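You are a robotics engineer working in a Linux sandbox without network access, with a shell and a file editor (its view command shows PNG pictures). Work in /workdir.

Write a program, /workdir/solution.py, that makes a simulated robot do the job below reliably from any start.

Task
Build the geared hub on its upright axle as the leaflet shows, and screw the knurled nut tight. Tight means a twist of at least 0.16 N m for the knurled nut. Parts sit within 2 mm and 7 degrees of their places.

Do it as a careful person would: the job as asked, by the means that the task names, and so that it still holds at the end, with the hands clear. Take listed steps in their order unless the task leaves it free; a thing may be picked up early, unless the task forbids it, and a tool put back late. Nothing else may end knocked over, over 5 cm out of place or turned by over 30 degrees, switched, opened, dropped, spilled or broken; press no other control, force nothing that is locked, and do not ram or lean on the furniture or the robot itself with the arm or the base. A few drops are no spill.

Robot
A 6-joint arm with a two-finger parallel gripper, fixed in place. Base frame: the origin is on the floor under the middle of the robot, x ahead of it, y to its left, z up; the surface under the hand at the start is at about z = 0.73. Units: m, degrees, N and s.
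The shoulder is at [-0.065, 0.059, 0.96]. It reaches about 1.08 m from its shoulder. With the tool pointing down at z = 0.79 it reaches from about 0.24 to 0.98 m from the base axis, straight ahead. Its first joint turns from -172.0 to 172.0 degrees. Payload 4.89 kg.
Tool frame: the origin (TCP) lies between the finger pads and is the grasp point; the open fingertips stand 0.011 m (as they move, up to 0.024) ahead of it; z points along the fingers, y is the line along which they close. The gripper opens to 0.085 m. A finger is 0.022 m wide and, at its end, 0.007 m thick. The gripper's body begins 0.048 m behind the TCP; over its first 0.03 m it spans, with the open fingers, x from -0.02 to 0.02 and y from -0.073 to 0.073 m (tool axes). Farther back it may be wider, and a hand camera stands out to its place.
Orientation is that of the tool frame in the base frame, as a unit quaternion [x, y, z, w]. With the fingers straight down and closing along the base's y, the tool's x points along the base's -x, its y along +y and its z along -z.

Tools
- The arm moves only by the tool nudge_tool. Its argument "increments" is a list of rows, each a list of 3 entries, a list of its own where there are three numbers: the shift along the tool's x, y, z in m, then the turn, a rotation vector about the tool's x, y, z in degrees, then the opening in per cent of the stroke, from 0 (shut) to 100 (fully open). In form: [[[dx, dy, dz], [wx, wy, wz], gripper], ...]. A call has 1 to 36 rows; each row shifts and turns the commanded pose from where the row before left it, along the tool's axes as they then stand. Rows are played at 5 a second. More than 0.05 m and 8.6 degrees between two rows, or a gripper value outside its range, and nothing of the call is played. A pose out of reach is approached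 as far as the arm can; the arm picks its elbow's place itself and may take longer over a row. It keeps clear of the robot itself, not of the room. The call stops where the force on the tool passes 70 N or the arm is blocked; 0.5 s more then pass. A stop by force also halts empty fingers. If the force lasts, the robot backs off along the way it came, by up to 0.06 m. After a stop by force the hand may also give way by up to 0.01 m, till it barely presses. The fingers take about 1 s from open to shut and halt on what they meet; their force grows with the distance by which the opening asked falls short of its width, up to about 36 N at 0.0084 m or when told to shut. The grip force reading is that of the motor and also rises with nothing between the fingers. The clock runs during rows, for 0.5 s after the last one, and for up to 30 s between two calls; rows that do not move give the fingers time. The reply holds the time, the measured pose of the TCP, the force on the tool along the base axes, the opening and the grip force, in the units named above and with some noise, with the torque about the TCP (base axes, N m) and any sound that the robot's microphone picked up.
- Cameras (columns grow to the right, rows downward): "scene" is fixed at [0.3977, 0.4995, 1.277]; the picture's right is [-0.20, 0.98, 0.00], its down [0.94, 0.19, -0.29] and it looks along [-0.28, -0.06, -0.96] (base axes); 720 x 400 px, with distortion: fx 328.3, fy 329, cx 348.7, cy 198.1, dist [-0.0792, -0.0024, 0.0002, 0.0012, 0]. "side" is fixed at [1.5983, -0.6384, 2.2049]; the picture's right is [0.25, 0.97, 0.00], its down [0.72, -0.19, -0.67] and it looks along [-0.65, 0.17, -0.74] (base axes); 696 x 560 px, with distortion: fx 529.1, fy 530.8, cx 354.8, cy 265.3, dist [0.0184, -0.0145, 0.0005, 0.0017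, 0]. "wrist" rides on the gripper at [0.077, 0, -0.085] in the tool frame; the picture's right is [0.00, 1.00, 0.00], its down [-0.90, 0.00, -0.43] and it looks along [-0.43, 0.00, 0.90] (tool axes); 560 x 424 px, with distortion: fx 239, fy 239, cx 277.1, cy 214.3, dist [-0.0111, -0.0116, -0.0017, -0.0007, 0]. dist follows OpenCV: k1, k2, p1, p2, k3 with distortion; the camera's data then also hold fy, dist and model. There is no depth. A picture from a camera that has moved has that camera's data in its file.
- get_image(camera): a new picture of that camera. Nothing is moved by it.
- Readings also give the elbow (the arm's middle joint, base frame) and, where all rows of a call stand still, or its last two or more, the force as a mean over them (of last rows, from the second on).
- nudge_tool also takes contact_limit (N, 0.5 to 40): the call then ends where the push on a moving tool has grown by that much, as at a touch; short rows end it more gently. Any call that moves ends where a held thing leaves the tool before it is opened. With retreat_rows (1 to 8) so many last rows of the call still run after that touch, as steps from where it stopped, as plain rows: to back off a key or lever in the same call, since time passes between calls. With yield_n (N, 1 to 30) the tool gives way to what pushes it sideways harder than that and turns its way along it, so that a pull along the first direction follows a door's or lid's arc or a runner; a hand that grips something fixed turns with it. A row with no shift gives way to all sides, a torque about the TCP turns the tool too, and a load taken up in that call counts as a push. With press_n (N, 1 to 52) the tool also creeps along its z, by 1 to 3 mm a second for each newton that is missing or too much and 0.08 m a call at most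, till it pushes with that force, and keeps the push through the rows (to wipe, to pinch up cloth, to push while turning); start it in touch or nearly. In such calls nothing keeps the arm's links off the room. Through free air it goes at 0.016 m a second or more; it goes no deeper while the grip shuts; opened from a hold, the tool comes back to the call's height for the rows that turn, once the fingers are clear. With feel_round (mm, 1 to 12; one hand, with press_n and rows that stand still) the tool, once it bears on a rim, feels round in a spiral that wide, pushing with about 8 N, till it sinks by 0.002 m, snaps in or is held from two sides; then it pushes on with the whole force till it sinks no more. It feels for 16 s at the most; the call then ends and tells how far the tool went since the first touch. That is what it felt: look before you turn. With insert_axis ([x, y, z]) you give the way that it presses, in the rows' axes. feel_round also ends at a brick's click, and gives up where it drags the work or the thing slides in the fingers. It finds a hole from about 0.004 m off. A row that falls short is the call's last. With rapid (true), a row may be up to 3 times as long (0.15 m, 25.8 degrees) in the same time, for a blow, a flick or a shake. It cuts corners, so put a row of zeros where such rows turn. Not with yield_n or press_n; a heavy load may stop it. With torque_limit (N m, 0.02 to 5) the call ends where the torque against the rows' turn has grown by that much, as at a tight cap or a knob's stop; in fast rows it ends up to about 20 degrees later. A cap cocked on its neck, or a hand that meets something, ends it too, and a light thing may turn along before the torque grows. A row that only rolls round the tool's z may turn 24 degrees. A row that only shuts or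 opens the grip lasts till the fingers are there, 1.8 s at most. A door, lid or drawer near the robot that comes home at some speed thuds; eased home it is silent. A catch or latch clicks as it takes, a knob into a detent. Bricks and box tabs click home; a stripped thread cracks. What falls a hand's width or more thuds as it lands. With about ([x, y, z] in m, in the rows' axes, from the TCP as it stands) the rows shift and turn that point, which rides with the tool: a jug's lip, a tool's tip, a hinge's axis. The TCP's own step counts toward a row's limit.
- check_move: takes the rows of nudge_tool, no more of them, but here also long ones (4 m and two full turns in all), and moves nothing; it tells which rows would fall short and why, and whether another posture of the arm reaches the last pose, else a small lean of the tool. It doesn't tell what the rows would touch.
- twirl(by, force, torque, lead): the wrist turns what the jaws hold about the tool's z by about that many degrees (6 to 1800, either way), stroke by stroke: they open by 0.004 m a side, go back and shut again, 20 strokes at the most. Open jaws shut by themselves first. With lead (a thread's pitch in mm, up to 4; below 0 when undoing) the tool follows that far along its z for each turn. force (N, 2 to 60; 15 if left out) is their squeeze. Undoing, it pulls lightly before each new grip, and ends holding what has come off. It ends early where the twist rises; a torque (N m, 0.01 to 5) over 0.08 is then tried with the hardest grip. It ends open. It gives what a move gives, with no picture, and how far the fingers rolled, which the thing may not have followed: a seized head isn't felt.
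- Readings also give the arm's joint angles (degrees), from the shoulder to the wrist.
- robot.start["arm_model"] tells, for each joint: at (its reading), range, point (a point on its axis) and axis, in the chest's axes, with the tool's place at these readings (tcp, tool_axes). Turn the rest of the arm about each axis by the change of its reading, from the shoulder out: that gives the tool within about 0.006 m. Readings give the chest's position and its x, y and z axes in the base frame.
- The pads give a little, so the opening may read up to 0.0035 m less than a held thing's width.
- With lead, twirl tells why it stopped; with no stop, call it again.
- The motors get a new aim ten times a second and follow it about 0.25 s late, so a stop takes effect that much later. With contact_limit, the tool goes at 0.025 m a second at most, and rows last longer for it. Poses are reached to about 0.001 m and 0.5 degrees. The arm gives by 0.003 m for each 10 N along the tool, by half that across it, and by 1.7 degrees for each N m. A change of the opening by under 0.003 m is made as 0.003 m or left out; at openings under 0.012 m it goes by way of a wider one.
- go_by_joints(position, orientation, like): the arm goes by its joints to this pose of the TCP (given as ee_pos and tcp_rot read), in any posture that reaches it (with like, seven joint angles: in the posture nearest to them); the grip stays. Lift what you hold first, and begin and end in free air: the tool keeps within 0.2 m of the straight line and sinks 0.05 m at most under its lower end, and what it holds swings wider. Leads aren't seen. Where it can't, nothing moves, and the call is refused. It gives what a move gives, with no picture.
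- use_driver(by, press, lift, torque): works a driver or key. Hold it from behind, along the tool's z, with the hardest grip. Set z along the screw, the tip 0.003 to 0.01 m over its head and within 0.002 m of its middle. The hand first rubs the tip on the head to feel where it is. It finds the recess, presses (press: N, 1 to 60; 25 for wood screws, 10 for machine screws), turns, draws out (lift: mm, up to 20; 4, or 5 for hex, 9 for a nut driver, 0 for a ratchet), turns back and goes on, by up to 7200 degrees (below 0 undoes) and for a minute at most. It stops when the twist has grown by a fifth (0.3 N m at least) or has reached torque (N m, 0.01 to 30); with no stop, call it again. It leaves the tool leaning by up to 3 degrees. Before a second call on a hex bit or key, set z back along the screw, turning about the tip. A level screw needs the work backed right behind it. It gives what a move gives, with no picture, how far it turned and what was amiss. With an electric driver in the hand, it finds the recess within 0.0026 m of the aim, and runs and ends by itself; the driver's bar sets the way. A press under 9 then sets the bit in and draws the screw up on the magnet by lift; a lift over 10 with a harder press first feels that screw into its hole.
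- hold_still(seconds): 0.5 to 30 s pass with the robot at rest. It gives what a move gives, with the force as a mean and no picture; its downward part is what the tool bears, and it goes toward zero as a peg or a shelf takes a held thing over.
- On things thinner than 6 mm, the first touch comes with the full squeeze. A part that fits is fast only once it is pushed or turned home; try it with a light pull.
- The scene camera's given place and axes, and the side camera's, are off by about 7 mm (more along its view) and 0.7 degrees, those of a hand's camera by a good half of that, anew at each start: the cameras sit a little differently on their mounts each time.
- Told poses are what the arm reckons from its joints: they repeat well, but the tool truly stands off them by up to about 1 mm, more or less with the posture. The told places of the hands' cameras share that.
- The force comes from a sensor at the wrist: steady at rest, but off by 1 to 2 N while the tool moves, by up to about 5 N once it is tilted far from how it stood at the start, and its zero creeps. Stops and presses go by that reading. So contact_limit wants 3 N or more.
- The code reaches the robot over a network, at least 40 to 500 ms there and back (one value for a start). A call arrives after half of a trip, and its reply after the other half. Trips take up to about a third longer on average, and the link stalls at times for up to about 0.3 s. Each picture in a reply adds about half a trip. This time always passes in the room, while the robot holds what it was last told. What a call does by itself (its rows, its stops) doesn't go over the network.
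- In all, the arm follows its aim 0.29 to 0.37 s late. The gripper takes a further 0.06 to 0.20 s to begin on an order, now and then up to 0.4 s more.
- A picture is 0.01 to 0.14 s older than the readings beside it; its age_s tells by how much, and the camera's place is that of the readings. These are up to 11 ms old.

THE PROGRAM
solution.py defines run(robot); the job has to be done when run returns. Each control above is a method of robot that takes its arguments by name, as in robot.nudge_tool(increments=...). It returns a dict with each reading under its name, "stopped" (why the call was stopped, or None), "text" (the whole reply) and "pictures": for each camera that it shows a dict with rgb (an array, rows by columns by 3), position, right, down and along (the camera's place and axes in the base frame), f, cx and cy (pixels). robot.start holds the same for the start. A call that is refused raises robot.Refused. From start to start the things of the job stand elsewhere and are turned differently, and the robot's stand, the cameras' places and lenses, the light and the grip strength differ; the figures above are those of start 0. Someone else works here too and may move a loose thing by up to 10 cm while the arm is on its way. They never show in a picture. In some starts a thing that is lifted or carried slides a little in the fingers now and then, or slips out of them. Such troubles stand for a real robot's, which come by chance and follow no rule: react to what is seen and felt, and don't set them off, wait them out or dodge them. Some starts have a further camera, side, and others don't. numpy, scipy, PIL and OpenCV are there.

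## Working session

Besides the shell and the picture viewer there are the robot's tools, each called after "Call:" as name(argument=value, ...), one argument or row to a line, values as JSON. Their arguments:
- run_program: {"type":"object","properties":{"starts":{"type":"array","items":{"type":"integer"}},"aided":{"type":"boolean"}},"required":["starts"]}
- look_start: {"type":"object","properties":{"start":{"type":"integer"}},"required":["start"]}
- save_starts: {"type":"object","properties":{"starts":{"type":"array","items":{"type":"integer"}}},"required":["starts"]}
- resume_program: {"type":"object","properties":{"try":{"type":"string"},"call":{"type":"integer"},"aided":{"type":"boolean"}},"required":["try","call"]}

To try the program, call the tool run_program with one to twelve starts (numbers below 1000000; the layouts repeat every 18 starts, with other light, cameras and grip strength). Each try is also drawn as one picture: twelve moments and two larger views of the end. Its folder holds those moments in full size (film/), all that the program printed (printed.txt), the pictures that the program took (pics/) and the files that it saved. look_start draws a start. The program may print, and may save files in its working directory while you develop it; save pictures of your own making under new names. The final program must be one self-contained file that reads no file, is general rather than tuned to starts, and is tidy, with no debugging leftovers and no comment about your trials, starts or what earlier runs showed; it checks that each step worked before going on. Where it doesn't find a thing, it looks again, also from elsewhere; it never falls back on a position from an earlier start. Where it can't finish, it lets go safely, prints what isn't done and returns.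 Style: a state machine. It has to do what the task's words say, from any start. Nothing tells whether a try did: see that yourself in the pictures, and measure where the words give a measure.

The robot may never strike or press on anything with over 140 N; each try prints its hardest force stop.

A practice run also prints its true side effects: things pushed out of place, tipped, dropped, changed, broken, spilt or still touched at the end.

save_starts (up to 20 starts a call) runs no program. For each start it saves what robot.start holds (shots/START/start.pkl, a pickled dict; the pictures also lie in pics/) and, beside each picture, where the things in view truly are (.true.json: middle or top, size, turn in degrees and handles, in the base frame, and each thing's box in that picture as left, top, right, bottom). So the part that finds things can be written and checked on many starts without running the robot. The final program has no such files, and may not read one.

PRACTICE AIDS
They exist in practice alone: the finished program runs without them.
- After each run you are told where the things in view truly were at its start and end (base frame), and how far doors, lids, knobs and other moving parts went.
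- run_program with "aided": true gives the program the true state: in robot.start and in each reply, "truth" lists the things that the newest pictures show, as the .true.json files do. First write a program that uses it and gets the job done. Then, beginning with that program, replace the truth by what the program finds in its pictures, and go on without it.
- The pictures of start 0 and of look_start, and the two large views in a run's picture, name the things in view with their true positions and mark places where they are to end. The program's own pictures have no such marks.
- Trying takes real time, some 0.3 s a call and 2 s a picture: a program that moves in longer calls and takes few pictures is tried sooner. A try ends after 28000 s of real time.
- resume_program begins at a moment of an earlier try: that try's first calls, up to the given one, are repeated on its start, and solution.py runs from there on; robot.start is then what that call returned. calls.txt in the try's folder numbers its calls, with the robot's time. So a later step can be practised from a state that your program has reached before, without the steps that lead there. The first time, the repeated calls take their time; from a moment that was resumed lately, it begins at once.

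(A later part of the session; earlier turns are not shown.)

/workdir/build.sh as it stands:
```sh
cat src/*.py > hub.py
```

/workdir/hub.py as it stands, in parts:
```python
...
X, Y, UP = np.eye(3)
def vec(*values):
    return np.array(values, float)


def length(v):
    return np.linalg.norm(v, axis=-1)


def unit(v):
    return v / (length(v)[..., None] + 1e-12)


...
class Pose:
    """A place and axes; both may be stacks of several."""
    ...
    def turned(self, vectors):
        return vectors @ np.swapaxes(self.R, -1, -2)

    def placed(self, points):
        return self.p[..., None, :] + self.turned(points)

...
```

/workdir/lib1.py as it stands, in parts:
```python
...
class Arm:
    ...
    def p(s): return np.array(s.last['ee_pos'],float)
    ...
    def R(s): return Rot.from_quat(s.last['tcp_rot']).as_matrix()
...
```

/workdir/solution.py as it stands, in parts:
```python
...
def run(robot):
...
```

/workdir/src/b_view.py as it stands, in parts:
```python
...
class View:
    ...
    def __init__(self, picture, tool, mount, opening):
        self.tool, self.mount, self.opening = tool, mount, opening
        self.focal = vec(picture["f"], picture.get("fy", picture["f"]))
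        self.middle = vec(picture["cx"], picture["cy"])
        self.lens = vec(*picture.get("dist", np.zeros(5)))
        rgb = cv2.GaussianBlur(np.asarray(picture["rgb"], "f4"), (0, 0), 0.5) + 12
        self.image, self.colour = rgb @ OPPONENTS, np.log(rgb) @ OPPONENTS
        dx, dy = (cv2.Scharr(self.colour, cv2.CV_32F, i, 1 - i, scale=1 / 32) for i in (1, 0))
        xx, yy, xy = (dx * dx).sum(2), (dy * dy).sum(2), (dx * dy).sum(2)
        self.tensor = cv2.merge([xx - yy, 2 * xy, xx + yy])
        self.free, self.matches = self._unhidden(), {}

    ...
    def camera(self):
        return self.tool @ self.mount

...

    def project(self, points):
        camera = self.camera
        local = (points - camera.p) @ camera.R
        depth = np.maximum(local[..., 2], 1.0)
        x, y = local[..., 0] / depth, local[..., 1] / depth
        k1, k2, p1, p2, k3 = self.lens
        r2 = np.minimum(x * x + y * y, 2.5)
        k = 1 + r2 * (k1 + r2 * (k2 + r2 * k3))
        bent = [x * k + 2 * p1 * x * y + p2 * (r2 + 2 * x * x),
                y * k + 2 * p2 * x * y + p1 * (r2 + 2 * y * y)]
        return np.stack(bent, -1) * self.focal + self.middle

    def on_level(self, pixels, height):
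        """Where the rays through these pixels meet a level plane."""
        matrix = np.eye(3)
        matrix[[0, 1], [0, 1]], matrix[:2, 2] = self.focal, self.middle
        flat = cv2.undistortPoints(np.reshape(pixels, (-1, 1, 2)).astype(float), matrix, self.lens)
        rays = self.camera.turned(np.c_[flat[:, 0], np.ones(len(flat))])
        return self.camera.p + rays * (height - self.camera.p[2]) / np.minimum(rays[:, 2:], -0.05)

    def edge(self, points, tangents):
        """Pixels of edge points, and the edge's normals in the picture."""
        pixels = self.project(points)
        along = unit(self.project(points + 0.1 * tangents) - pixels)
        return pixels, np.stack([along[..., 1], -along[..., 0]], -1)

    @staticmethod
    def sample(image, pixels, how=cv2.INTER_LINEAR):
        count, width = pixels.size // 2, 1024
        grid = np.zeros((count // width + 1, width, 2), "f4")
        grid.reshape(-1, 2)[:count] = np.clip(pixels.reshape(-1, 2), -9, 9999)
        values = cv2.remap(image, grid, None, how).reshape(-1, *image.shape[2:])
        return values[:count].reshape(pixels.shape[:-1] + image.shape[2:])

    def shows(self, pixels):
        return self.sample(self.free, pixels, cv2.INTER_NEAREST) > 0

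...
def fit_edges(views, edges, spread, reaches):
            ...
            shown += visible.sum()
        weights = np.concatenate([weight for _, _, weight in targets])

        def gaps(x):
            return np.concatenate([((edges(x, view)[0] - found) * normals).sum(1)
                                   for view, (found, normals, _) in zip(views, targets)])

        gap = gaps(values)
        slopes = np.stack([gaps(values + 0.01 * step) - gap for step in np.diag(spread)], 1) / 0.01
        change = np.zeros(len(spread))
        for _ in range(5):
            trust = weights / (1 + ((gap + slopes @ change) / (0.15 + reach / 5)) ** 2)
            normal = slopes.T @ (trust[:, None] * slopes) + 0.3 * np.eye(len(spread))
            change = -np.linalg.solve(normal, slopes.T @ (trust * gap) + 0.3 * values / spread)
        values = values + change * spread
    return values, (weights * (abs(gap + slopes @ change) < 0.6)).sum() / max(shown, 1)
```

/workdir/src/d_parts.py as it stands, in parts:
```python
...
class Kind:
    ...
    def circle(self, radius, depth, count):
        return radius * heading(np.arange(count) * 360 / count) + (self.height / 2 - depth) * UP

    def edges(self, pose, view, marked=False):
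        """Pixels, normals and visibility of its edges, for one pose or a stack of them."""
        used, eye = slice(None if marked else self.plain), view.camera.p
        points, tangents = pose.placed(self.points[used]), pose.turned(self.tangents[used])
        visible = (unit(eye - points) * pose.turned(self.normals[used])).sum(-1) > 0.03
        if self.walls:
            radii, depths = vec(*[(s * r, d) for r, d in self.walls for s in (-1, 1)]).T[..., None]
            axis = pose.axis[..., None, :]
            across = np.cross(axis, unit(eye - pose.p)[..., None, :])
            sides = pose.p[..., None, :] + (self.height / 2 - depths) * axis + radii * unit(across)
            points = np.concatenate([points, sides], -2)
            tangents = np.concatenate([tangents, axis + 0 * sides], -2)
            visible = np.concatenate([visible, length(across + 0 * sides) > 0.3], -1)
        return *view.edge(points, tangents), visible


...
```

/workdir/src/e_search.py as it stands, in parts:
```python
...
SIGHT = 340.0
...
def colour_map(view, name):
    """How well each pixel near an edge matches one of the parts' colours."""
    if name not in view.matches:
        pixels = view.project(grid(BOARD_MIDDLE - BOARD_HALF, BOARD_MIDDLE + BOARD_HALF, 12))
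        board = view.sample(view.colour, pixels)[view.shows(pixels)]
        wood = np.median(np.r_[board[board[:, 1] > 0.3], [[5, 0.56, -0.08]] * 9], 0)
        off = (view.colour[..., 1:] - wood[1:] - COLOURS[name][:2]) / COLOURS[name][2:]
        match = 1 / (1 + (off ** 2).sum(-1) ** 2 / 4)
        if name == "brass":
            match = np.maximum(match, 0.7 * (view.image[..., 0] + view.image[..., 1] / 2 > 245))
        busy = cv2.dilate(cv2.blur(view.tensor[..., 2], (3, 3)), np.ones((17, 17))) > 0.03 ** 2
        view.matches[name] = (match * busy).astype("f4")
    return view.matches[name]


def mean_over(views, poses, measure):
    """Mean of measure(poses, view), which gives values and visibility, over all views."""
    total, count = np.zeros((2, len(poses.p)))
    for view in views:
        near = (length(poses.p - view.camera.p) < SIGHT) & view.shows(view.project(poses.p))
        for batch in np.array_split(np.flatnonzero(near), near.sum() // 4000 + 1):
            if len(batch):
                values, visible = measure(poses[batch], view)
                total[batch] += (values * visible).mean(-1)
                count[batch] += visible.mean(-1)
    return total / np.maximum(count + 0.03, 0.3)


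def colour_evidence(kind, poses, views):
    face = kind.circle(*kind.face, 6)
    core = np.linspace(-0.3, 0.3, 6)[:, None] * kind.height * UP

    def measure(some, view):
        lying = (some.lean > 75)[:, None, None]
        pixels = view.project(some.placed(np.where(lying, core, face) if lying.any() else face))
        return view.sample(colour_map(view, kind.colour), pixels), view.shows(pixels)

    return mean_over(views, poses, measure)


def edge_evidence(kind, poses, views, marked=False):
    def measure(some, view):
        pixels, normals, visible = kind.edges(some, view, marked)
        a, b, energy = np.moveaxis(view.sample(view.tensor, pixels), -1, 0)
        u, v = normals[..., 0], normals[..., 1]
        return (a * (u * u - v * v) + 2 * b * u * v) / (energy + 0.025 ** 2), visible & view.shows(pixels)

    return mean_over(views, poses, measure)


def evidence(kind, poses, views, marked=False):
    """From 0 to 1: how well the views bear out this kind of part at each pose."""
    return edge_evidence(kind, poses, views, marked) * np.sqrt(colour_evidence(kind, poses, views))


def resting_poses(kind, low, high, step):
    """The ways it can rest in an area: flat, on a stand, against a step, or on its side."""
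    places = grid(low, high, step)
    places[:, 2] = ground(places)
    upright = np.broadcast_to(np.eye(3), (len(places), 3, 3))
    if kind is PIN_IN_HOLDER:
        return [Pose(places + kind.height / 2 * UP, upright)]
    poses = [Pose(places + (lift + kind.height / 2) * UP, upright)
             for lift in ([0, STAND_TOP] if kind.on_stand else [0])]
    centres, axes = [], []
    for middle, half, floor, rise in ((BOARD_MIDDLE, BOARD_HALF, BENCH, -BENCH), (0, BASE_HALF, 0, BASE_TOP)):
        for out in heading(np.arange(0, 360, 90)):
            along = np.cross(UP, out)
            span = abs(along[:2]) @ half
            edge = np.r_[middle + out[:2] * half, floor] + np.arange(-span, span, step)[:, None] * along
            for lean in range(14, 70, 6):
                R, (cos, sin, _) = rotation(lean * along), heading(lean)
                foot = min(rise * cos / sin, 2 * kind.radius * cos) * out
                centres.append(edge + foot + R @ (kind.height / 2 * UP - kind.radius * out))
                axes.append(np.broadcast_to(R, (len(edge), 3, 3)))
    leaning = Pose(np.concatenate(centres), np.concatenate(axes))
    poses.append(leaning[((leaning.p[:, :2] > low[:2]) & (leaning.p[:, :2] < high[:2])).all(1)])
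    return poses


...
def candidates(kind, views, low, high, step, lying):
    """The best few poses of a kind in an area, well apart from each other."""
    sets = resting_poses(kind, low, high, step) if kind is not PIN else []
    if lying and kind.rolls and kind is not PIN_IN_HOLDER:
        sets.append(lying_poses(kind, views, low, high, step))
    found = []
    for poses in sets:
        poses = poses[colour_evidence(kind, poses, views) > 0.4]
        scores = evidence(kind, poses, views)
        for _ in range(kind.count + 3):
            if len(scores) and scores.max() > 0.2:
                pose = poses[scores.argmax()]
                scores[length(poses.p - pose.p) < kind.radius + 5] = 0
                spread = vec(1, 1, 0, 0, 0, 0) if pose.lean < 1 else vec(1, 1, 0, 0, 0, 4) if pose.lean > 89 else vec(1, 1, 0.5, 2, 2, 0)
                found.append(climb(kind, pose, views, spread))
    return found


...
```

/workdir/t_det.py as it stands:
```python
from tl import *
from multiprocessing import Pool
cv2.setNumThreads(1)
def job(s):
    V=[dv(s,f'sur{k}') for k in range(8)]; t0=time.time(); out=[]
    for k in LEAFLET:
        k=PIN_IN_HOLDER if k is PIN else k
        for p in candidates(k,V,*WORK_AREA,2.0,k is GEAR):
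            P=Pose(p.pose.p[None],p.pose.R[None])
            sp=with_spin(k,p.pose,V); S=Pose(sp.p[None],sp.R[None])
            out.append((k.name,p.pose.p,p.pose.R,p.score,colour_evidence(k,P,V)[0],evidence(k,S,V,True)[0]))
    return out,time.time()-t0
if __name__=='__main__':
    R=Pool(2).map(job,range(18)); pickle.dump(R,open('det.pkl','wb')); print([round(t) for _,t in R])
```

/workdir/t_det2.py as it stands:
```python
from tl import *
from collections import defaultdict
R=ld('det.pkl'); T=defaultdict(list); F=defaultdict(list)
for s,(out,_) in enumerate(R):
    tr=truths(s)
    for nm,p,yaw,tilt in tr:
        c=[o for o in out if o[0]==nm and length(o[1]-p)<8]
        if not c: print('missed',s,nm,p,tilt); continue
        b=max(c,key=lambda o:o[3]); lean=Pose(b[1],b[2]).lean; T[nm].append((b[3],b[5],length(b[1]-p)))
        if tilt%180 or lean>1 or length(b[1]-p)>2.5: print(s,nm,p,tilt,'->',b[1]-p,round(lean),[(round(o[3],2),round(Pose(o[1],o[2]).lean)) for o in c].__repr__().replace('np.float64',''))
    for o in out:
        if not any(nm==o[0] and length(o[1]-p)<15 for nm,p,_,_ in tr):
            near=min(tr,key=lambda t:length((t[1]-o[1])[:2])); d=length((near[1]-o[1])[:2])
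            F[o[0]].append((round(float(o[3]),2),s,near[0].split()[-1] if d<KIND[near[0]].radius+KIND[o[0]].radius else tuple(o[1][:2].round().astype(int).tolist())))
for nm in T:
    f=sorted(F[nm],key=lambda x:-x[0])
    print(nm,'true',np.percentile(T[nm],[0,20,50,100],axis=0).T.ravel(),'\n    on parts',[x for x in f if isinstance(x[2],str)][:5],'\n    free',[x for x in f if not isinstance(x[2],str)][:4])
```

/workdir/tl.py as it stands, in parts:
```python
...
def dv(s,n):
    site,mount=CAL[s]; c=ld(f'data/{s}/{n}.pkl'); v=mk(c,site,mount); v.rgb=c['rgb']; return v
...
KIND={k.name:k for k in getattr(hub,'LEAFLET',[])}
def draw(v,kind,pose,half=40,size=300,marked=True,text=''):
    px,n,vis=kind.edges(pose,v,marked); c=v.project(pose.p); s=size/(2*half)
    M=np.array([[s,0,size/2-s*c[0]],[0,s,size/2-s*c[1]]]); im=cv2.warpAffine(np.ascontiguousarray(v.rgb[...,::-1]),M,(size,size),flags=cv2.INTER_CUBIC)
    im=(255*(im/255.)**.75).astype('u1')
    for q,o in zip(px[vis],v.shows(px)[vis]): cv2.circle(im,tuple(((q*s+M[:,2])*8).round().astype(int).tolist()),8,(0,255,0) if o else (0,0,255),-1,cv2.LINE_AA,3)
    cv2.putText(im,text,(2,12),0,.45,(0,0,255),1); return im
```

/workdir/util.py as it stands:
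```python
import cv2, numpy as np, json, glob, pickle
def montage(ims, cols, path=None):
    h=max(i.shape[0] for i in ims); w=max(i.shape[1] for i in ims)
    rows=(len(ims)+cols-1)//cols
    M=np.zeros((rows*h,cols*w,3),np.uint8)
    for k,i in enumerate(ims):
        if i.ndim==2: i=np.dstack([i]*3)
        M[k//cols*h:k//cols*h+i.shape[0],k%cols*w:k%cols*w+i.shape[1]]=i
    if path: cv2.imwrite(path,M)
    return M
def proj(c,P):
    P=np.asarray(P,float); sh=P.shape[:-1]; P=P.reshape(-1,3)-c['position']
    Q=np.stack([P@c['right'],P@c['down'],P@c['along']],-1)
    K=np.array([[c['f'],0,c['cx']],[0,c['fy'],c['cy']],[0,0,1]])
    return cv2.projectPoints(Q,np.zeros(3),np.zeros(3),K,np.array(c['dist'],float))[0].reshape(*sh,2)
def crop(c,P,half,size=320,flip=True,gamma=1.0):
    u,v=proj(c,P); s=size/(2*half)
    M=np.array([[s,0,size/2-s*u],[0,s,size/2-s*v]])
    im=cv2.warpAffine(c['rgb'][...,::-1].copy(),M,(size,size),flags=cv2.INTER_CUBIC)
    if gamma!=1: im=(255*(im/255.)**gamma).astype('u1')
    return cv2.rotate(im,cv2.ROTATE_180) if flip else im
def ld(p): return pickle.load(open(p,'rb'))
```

View /workdir/t.png

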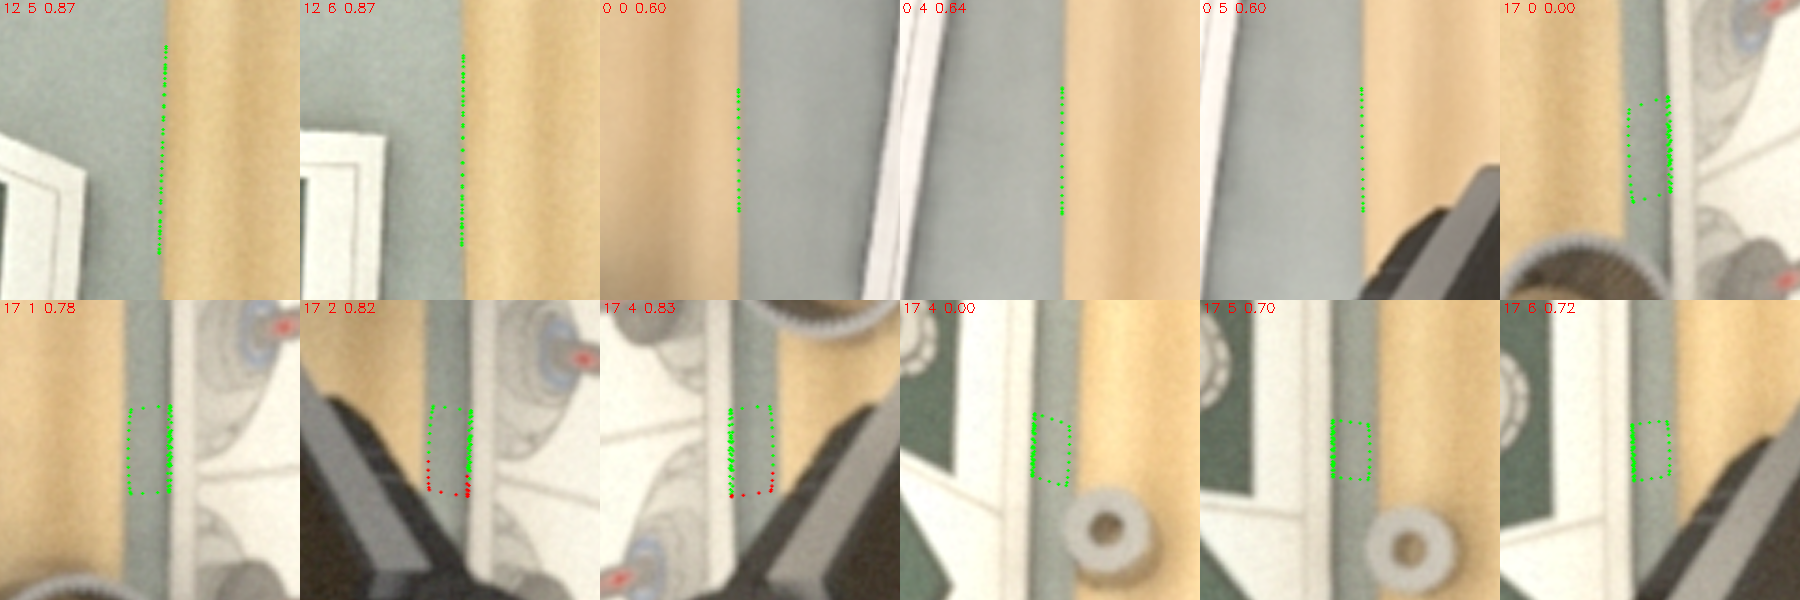

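```bash
cd /workdir && python3 - <<'E'
s=open('src/b_view.py').read()
old=s[s.index('    def project(self'):s.index('    def on_level')]
new='''    def project(self, points):
        return self._bend(*self._rays(points))

    def _rays(self, points):
        local = ((points - self.camera.p).reshape(-1, 3) @ self.camera.R).T.astype("f4")
        return (local[:2] / np.maximum(local[2], 1)).reshape(2, *points.shape[:-1])

    def _bend(self, x, y):
        k1, k2, p1, p2, k3 = self.lens
        r2 = np.minimum(x * x + y * y, 2.5)
        k = 1 + r2 * (k1 + r2 * (k2 + r2 * k3)) + 2 * p1 * y + 2 * p2 * x
        (fx, fy), (cx, cy) = self.focal, self.middle
        return np.stack([(x * k + p2 * r2) * fx + cx, (y * k + p1 * r2) * fy + cy], -1)

'''
s=s.replace(old,new)
old=s[s.index('        pixels = self.project(points)\n        along'):s.index('    @staticmethod')]
new='''        x, y = self._rays(points)
        a, b, c = (tangents.reshape(-1, 3) @ self.camera.R).T.astype("f4").reshape(3, *x.shape)
        u, v = b - y * c, x * c - a
        size = np.sqrt(u * u + v * v) + 1e-9
        return self._bend(x, y), np.stack([u / size, v / size], -1)

'''
s=s.replace(old,new)
s=s.replace('''self.focal = vec(picture["f"], picture.get("fy", picture["f"]))''','''self.focal = float(picture["f"]), float(picture.get("fy", picture["f"]))''')
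s=s.replace('''self.middle = vec(picture["cx"], picture["cy"])''','''self.middle = float(picture["cx"]), float(picture["cy"])''')
s=s.replace('''self.lens = vec(*picture.get("dist", np.zeros(5)))''','''self.lens = [float(k) for k in picture.get("dist", np.zeros(5))]''')
s=s.replace("matrix, self.lens)","matrix, vec(*self.lens))")
s=s.replace("gaps(values + 0.01 * step) - gap for step in np.diag(spread)], 1) / 0.01","gaps(values + 0.1 * step) - gap for step in np.diag(spread)], 1) / 0.1")
open('src/b_view.py','w').write(s)

s=open('src/d_parts.py').read()
old=s[s.index('    def edges(self'):s.index('        if self.walls')]
new='''    def edges(self, pose, view, marked=False, stride=1):
        """Pixels, normals and visibility of its edges, for one pose or a stack of them."""
        used, eye = slice(0, None if marked else self.plain, stride), view.camera.p
        points, tangents = pose.placed(self.points[used]), pose.turned(self.tangents[used])
        own_eye = ((eye - pose.p)[..., None, :] @ pose.R)[..., 0, :]
        visible = own_eye @ self.normals[used].T > (self.points * self.normals).sum(1)[used] + 5
'''
s=s.replace(old,new)
open('src/d_parts.py','w').write(s)

s=open('src/e_search.py').read()
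old=s[s.index('def mean_over'):s.index('def resting_poses')]
new='''def mean_over(views, poses, measure):
    """Mean over all views of measure(poses, view), which gives values and their weights."""
    total, count = np.zeros((2, len(poses.p)))
    lying = poses.lean > 75
    for view in views:
        sight = view.camera.p - poses.p
        facing = lying | ((unit(sight) * poses.axis).sum(1) > 0.45)
        near = np.flatnonzero(facing & (length(sight) < SIGHT))
        near = near[view.shows(view.project(poses.p[near]))]
        for first in range(0, len(near), 2000):
            batch = near[first:first + 2000]
            value, weight = measure(poses[batch], view)
            total[batch] += value * weight
            count[batch] += weight
    return total / np.maximum(count + 0.03, 0.35)


def colour_evidence(kind, poses, views):
    face = kind.circle(*kind.face, 6)
    core = np.linspace(-0.3, 0.3, 6)[:, None] * kind.height * UP

    def measure(some, view):
        lying = (some.lean > 75)[:, None, None]
        pixels = view.project(some.placed(np.where(lying, core, face) if lying.any() else face))
        seen = view.shows(pixels)
        match = view.sample(colour_map(view, kind.colour), pixels) * seen
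        return match.sum(1) / (seen.sum(1) + 1e-6), seen.mean(1)

    return mean_over(views, poses, measure)


def edge_evidence(kind, poses, views, marked=False, stride=1):
    """Share of the model's edges that show; those that run all one way count for less."""
    def measure(some, view):
        pixels, normals, visible = kind.edges(some, view, marked, stride)
        a, b, energy = np.moveaxis(view.sample(view.tensor, pixels), -1, 0)
        cos, sin = normals[..., 0] ** 2 - normals[..., 1] ** 2, 2 * normals[..., 0] * normals[..., 1]
        seen = visible & view.shows(pixels)
        along = seen * (a * cos + b * sin) / (energy + 0.025 ** 2)
        one_way = np.hypot((along * cos).sum(1), (along * sin).sum(1)) * (some.lean < 75)
        return (along.sum(1) - 0.5 * one_way) / (seen.sum(1) + 1e-6), seen.mean(1)

    return mean_over(views, poses, measure)


def evidence(kind, poses, views, marked=False):
    """From 0 to 1: how well the views bear out this kind of part at each pose."""
    return edge_evidence(kind, poses, views, marked) * np.sqrt(colour_evidence(kind, poses, views))


'''
s=s.replace(old,new)
s=s.replace("return view.sample(colour_map(view, kind.colour), pixels), view.shows(pixels)\n\n    places","return view.sample(colour_map(view, kind.colour), pixels)[:, 0], 1.0\n\n    places")
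s=s.replace('''        poses = poses[colour_evidence(kind, poses, views) > 0.4]
        scores = evidence(kind, poses, views)
''','''        colours = colour_evidence(kind, poses, views)
        poses, colours = poses[colours > 0.4], colours[colours > 0.4]
        scores = edge_evidence(kind, poses, views, stride=1 + kind.plain // 40) * np.sqrt(colours)
''')
s=s.replace("0.7 * (view.image[..., 0] + view.image[..., 1] / 2 > 245))","0.7 * np.clip(8 * (view.colour[..., 0] - wood[0] - 0.1), 0, 1))")
s=s.replace("scores.max() > 0.2:","scores.max() > 0.25:")
open('src/e_search.py','w').write(s)
E
sh build.sh; export OMP_NUM_THREADS=1 OPENBLAS_NUM_THREADS=1; python3 -c "
import cProfile,pstats,t_det
cProfile.run('t_det.job(0)','p.out'); pstats.Stats('p.out').sort_stats('tottime').print_stats(12)" | tail -20;  time python3 t_det.py && python3 t_det2.py
```

```text
         1089716 function calls (1089714 primitive calls) in 7.977 seconds

   Ordered by: internal time
   List reduced from 214 to 12 due to restriction <12>

   ncalls  tottime  percall  cumtime  percall filename:lineno(function)
    43312    1.569    0.000    1.569    0.000 {method 'reduce' of 'numpy.ufunc' objects}
    11977    1.172    0.000    1.342    0.000 /workdir/hub.py:164(_rays)
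     6714    0.675    0.000    0.688    0.000 /workdir/hub.py:69(turned)
    16806    0.578    0.000    0.578    0.000 {remap}
    11977    0.549    0.000    0.680    0.000 /workdir/hub.py:168(_bend)
      805    0.439    0.001    7.461    0.009 /workdir/hub.py:490(mean_over)
     5381    0.329    0.000    0.837    0.000 /workdir/hub.py:72(placed)
     1333    0.278    0.000    2.037    0.002 /workdir/hub.py:385(edges)
     3412    0.207    0.000    0.378    0.000 /workdir/hub.py:475(colour_map)
     5124    0.171    0.000    0.172    0.000 /workdir/hub.py:63(__getitem__)
     1333    0.171    0.000    2.813    0.002 /workdir/hub.py:523(measure)
     1333    0.168    0.000    1.063    0.001 /workdir/hub.py:183(edge)


[7, 7, 8, 7, 7, 8, 8, 8, 8, 7, 7, 8, 8, 8, 7, 8, 8, 8]
0 planet cage [-234. -180.    5.] 25 -> [0.31 0.64 1.09] 21 [((0.69), 21)]
0 planet gear [ 276. -184.   -4.] 36 -> [-0.49 -2.44 -0.4 ] 90 [((0.33), 0), ((0.47), 25), ((0.56), 90)]
1 planet gear [ 331. -188.   -7.] 0 -> [-0.12  1.76  1.46] 10 [((0.61), 0), ((0.71), 10), ((0.4), 90)]
missed 2 knurled nut [ 326. -181.    0.] 47
4 planet cage [-246. -186.    3.] 19 -> [0.08 0.32 0.5 ] 15 [((0.7), 15)]
5 planet cage [-223. -180.    5.] 24 -> [ 0.79  0.97 -0.1 ] 22 [((0.67), 22)]
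5 planet gear [ 104. -185.   -7.] 0 -> [-0.21  2.19  1.11] 13 [((0.54), 0), ((0.55), 13), ((0.45), 90)]
5 gear ring [-414.   -9.    8.] 19 -> [1.08 0.01 0.89] 19 [((0.67), 19)]
6 gear ring [-164. -183.   10.] 23 -> [0.24 1.16 0.05] 24 [((0.63), 24)]
6 blue bearing [ 111. -186.   -2.] 33 -> [ 0.5  -1.4  -2.87] 27 [((0.57), 27)]
8 planet gear [ 161. -191.   -4.] 90 -> [ 0.03  0.79 -0.4 ] 90 [((0.48), 0), ((0.69), 90)]
9 planet gear [  -6.26 -182.68   -4.  ] 90 -> [ 1.31  0.54 -0.4 ] 90 [((0.41), 0), ((0.4), 9), ((0.49), 90)]
9 gear ring [-107.37 -186.22    8.  ] 20 -> [ 0.66 -0.68 -0.52] 20 [((0.63), 20)]
missed 10 blue bearing [ 356. -182.   -1.] 41
12 planet gear [ 264. -180.   -4.] 90 -> [ 0.54 -0.96 -3.  ] 0 [((0.38), 0)]
missed 15 cross clutch [-130.   70.   11.] 0
missed 16 planet gear [304.87  20.96   5.  ] 0
missed 16 planet gear [280.83  -4.49   5.  ] 0
17 planet cage [-270.  144.    4.] 21 -> [ 0.37  0.47 -1.18] 17 [((0.69), 17)]
missed 17 blue bearing [  97. -180.    0.] 50
red bearing true [0.72 0.81 0.85 0.9  0.72 0.81 0.85 0.9  0.51 0.6  0.68 1.15] 
    on parts [] 
    free []
planet cage true [0.67 0.75 0.86 0.92 0.52 0.67 0.83 0.91 0.22 0.47 0.84 1.71] 
    on parts [(0.74, 7, 'plate'), (0.74, 14, 'plate'), (0.73, 6, 'plate'), (0.71, 0, 'plate'), (0.69, 13, 'plate')] 
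    free []
planet gear true [0.35 0.59 0.68 0.79 0.04 0.23 0.26 0.54 0.05 0.24 0.49 3.2 ] 
    on parts [(0.59, 17, 'shell'), (0.58, 9, 'shell'), (0.54, 17, 'shell'), (0.53, 3, 'shell'), (0.53, 4, 'shell')] 
    free [(0.55, 17, (206, 164)), (0.55, 17, (-206, 165)), (0.37, 11, (252, 163)), (0.37, 13, (42, -159))]
cage plate true [0.76 0.77 0.83 0.88 0.75 0.76 0.81 0.89 0.5  0.53 0.59 1.3 ] 
    on parts [(0.88, 14, 'cage'), (0.87, 3, 'cage'), (0.87, 10, 'cage'), (0.86, 10, 'cage'), (0.86, 13, 'cage')] 
    free []
gear ring true [0.63 0.72 0.77 0.89 0.61 0.72 0.78 0.89 0.08 0.35 0.55 1.4 ] 
    on parts [(0.45, 15, 'shell'), (0.44, 2, 'shell'), (0.41, 0, 'shell'), (0.41, 0, 'cage'), (0.41, 8, 'cage')] 
    free []
cross clutch true [0.64 0.65 0.66 0.69 0.69 0.74 0.75 0.77 0.5  0.52 0.59 1.18] 
    on parts [(0.88, 1, 'sleeve'), (0.86, 2, 'sleeve'), (0.86, 14, 'sleeve'), (0.85, 0, 'sleeve'), (0.85, 4, 'sleeve')] 
    free [(0.44, 17, (36, -157)), (0.43, 4, (36, -157)), (0.41, 0, (-13, -157)), (0.41, 2, (36, -156))]
hub shell true [0.7  0.75 0.78 0.82 0.7  0.75 0.77 0.82 0.54 0.74 0.94 1.99] 
    on parts [] 
    free [(0.31, 17, (161, 169)), (0.29, 11, (209, 168))]
blue bearing true [0.57 0.87 0.91 0.95 0.57 0.87 0.91 0.95 0.07 0.17 0.52 3.23] 
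    on parts [] 
    free []
dust cover true [0.85 0.87 0.87 0.88 0.85 0.87 0.87 0.88 0.05 0.27 0.51 1.03] 
    on parts [(0.68, 15, 'shell'), (0.63, 15, 'shell'), (0.63, 15, 'shell'), (0.58, 8, 'shell'), (0.54, 1, 'shell')] 
    free []
axle sleeve true [0.76 0.82 0.85 0.89 0.76 0.82 0.85 0.89 0.51 0.57 0.71 1.98] 
    on parts [(0.78, 0, 'bearing'), (0.75, 15, 'bearing'), (0.73, 7, 'bearing'), (0.67, 3, 'bearing'), (0.66, 11, 'bearing')] 
    free [(0.39, 4, (36, -158)), (0.35, 6, (36, -158))]
knurled nut true [0.67 0.76 0.86 0.91 0.67 0.76 0.86 0.91 0.04 0.21 0.41 1.68] 
    on parts [(0.71, 10, 'shell'), (0.68, 15, 'shell'), (0.64, 15, 'shell'), (0.63, 0, 'bearing'), (0.61, 15, 'bearing')] 
    free [(0.32, 6, (0, 0)), (0.3, 16, (-3, 0)), (0.28, 12, (-2, 1)), (0.28, 17, (35, -157))]
planet pin true [0.43 0.51 0.54 0.61 0.43 0.51 0.54 0.61 0.04 0.26 0.41 1.31] 
    on parts [(0.39, 1, 'sleeve'), (0.39, 17, 'sleeve'), (0.38, 2, 'sleeve'), (0.38, 7, 'bearing'), (0.37, 4, 'sleeve')] 
    free []
real	1m11.654s
user	2m18.506s
sys	0m0.464s
```

```bash
cd /workdir && cat > t_dbg.py <<'E'
from tl import *
ims=[]
for s,nm,p in ((16,'planet gear',(304.87,20.96,5)),(16,'planet gear',(280.8,-4.5,5)),(5,'planet gear',(212,-148,5)),(12,'planet gear',(264,-180,-4)),(0,'planet gear',(276,-184,-4))):
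    P=Pose(vec(*p)); S=Pose(P.p[None],P.R[None])
    for k in range(8):
        v=dv(s,f'sur{k}')
        if v.shows(v.project(P.p[None]))[0]: ims.append(draw(v,KIND[nm],P,half=22,size=220,marked=False,text='%d %d %.2f %.2f'%(s,k,edge_evidence(KIND[nm],S,[v])[0],colour_evidence(KIND[nm],S,[v])[0])))
montage(ims,7,'t.png')
for o in ld('det.pkl')[16][0]:
    if o[0]=='planet gear': print(o[1],o[3])
E
python3 t_dbg.py
```

```text
[72.85 97.2   5.  ] 0.7610621679795098
[336.67  54.32   5.  ] 0.7044115214524018
[ 37.4  119.93   5.  ] 0.7540146667726152
[-165.37  -75.      5.  ] 0.6680899704427302
[ 37.86 116.8    7.6 ] 0.3471383629686463
[-428.69   -6.9    -4.4 ] 0.25416135885857266
[-429.42  -21.95   -4.4 ] 0.31064517104406364
[332.7  53.    7.6] 0.36366597411298074
[69.38 95.14  7.6 ] 0.40566666417215175
[-414.22  -33.64   -4.4 ] 0.283226966205088
[-288.72   89.36    7.6 ] 0.3129512085518679
```

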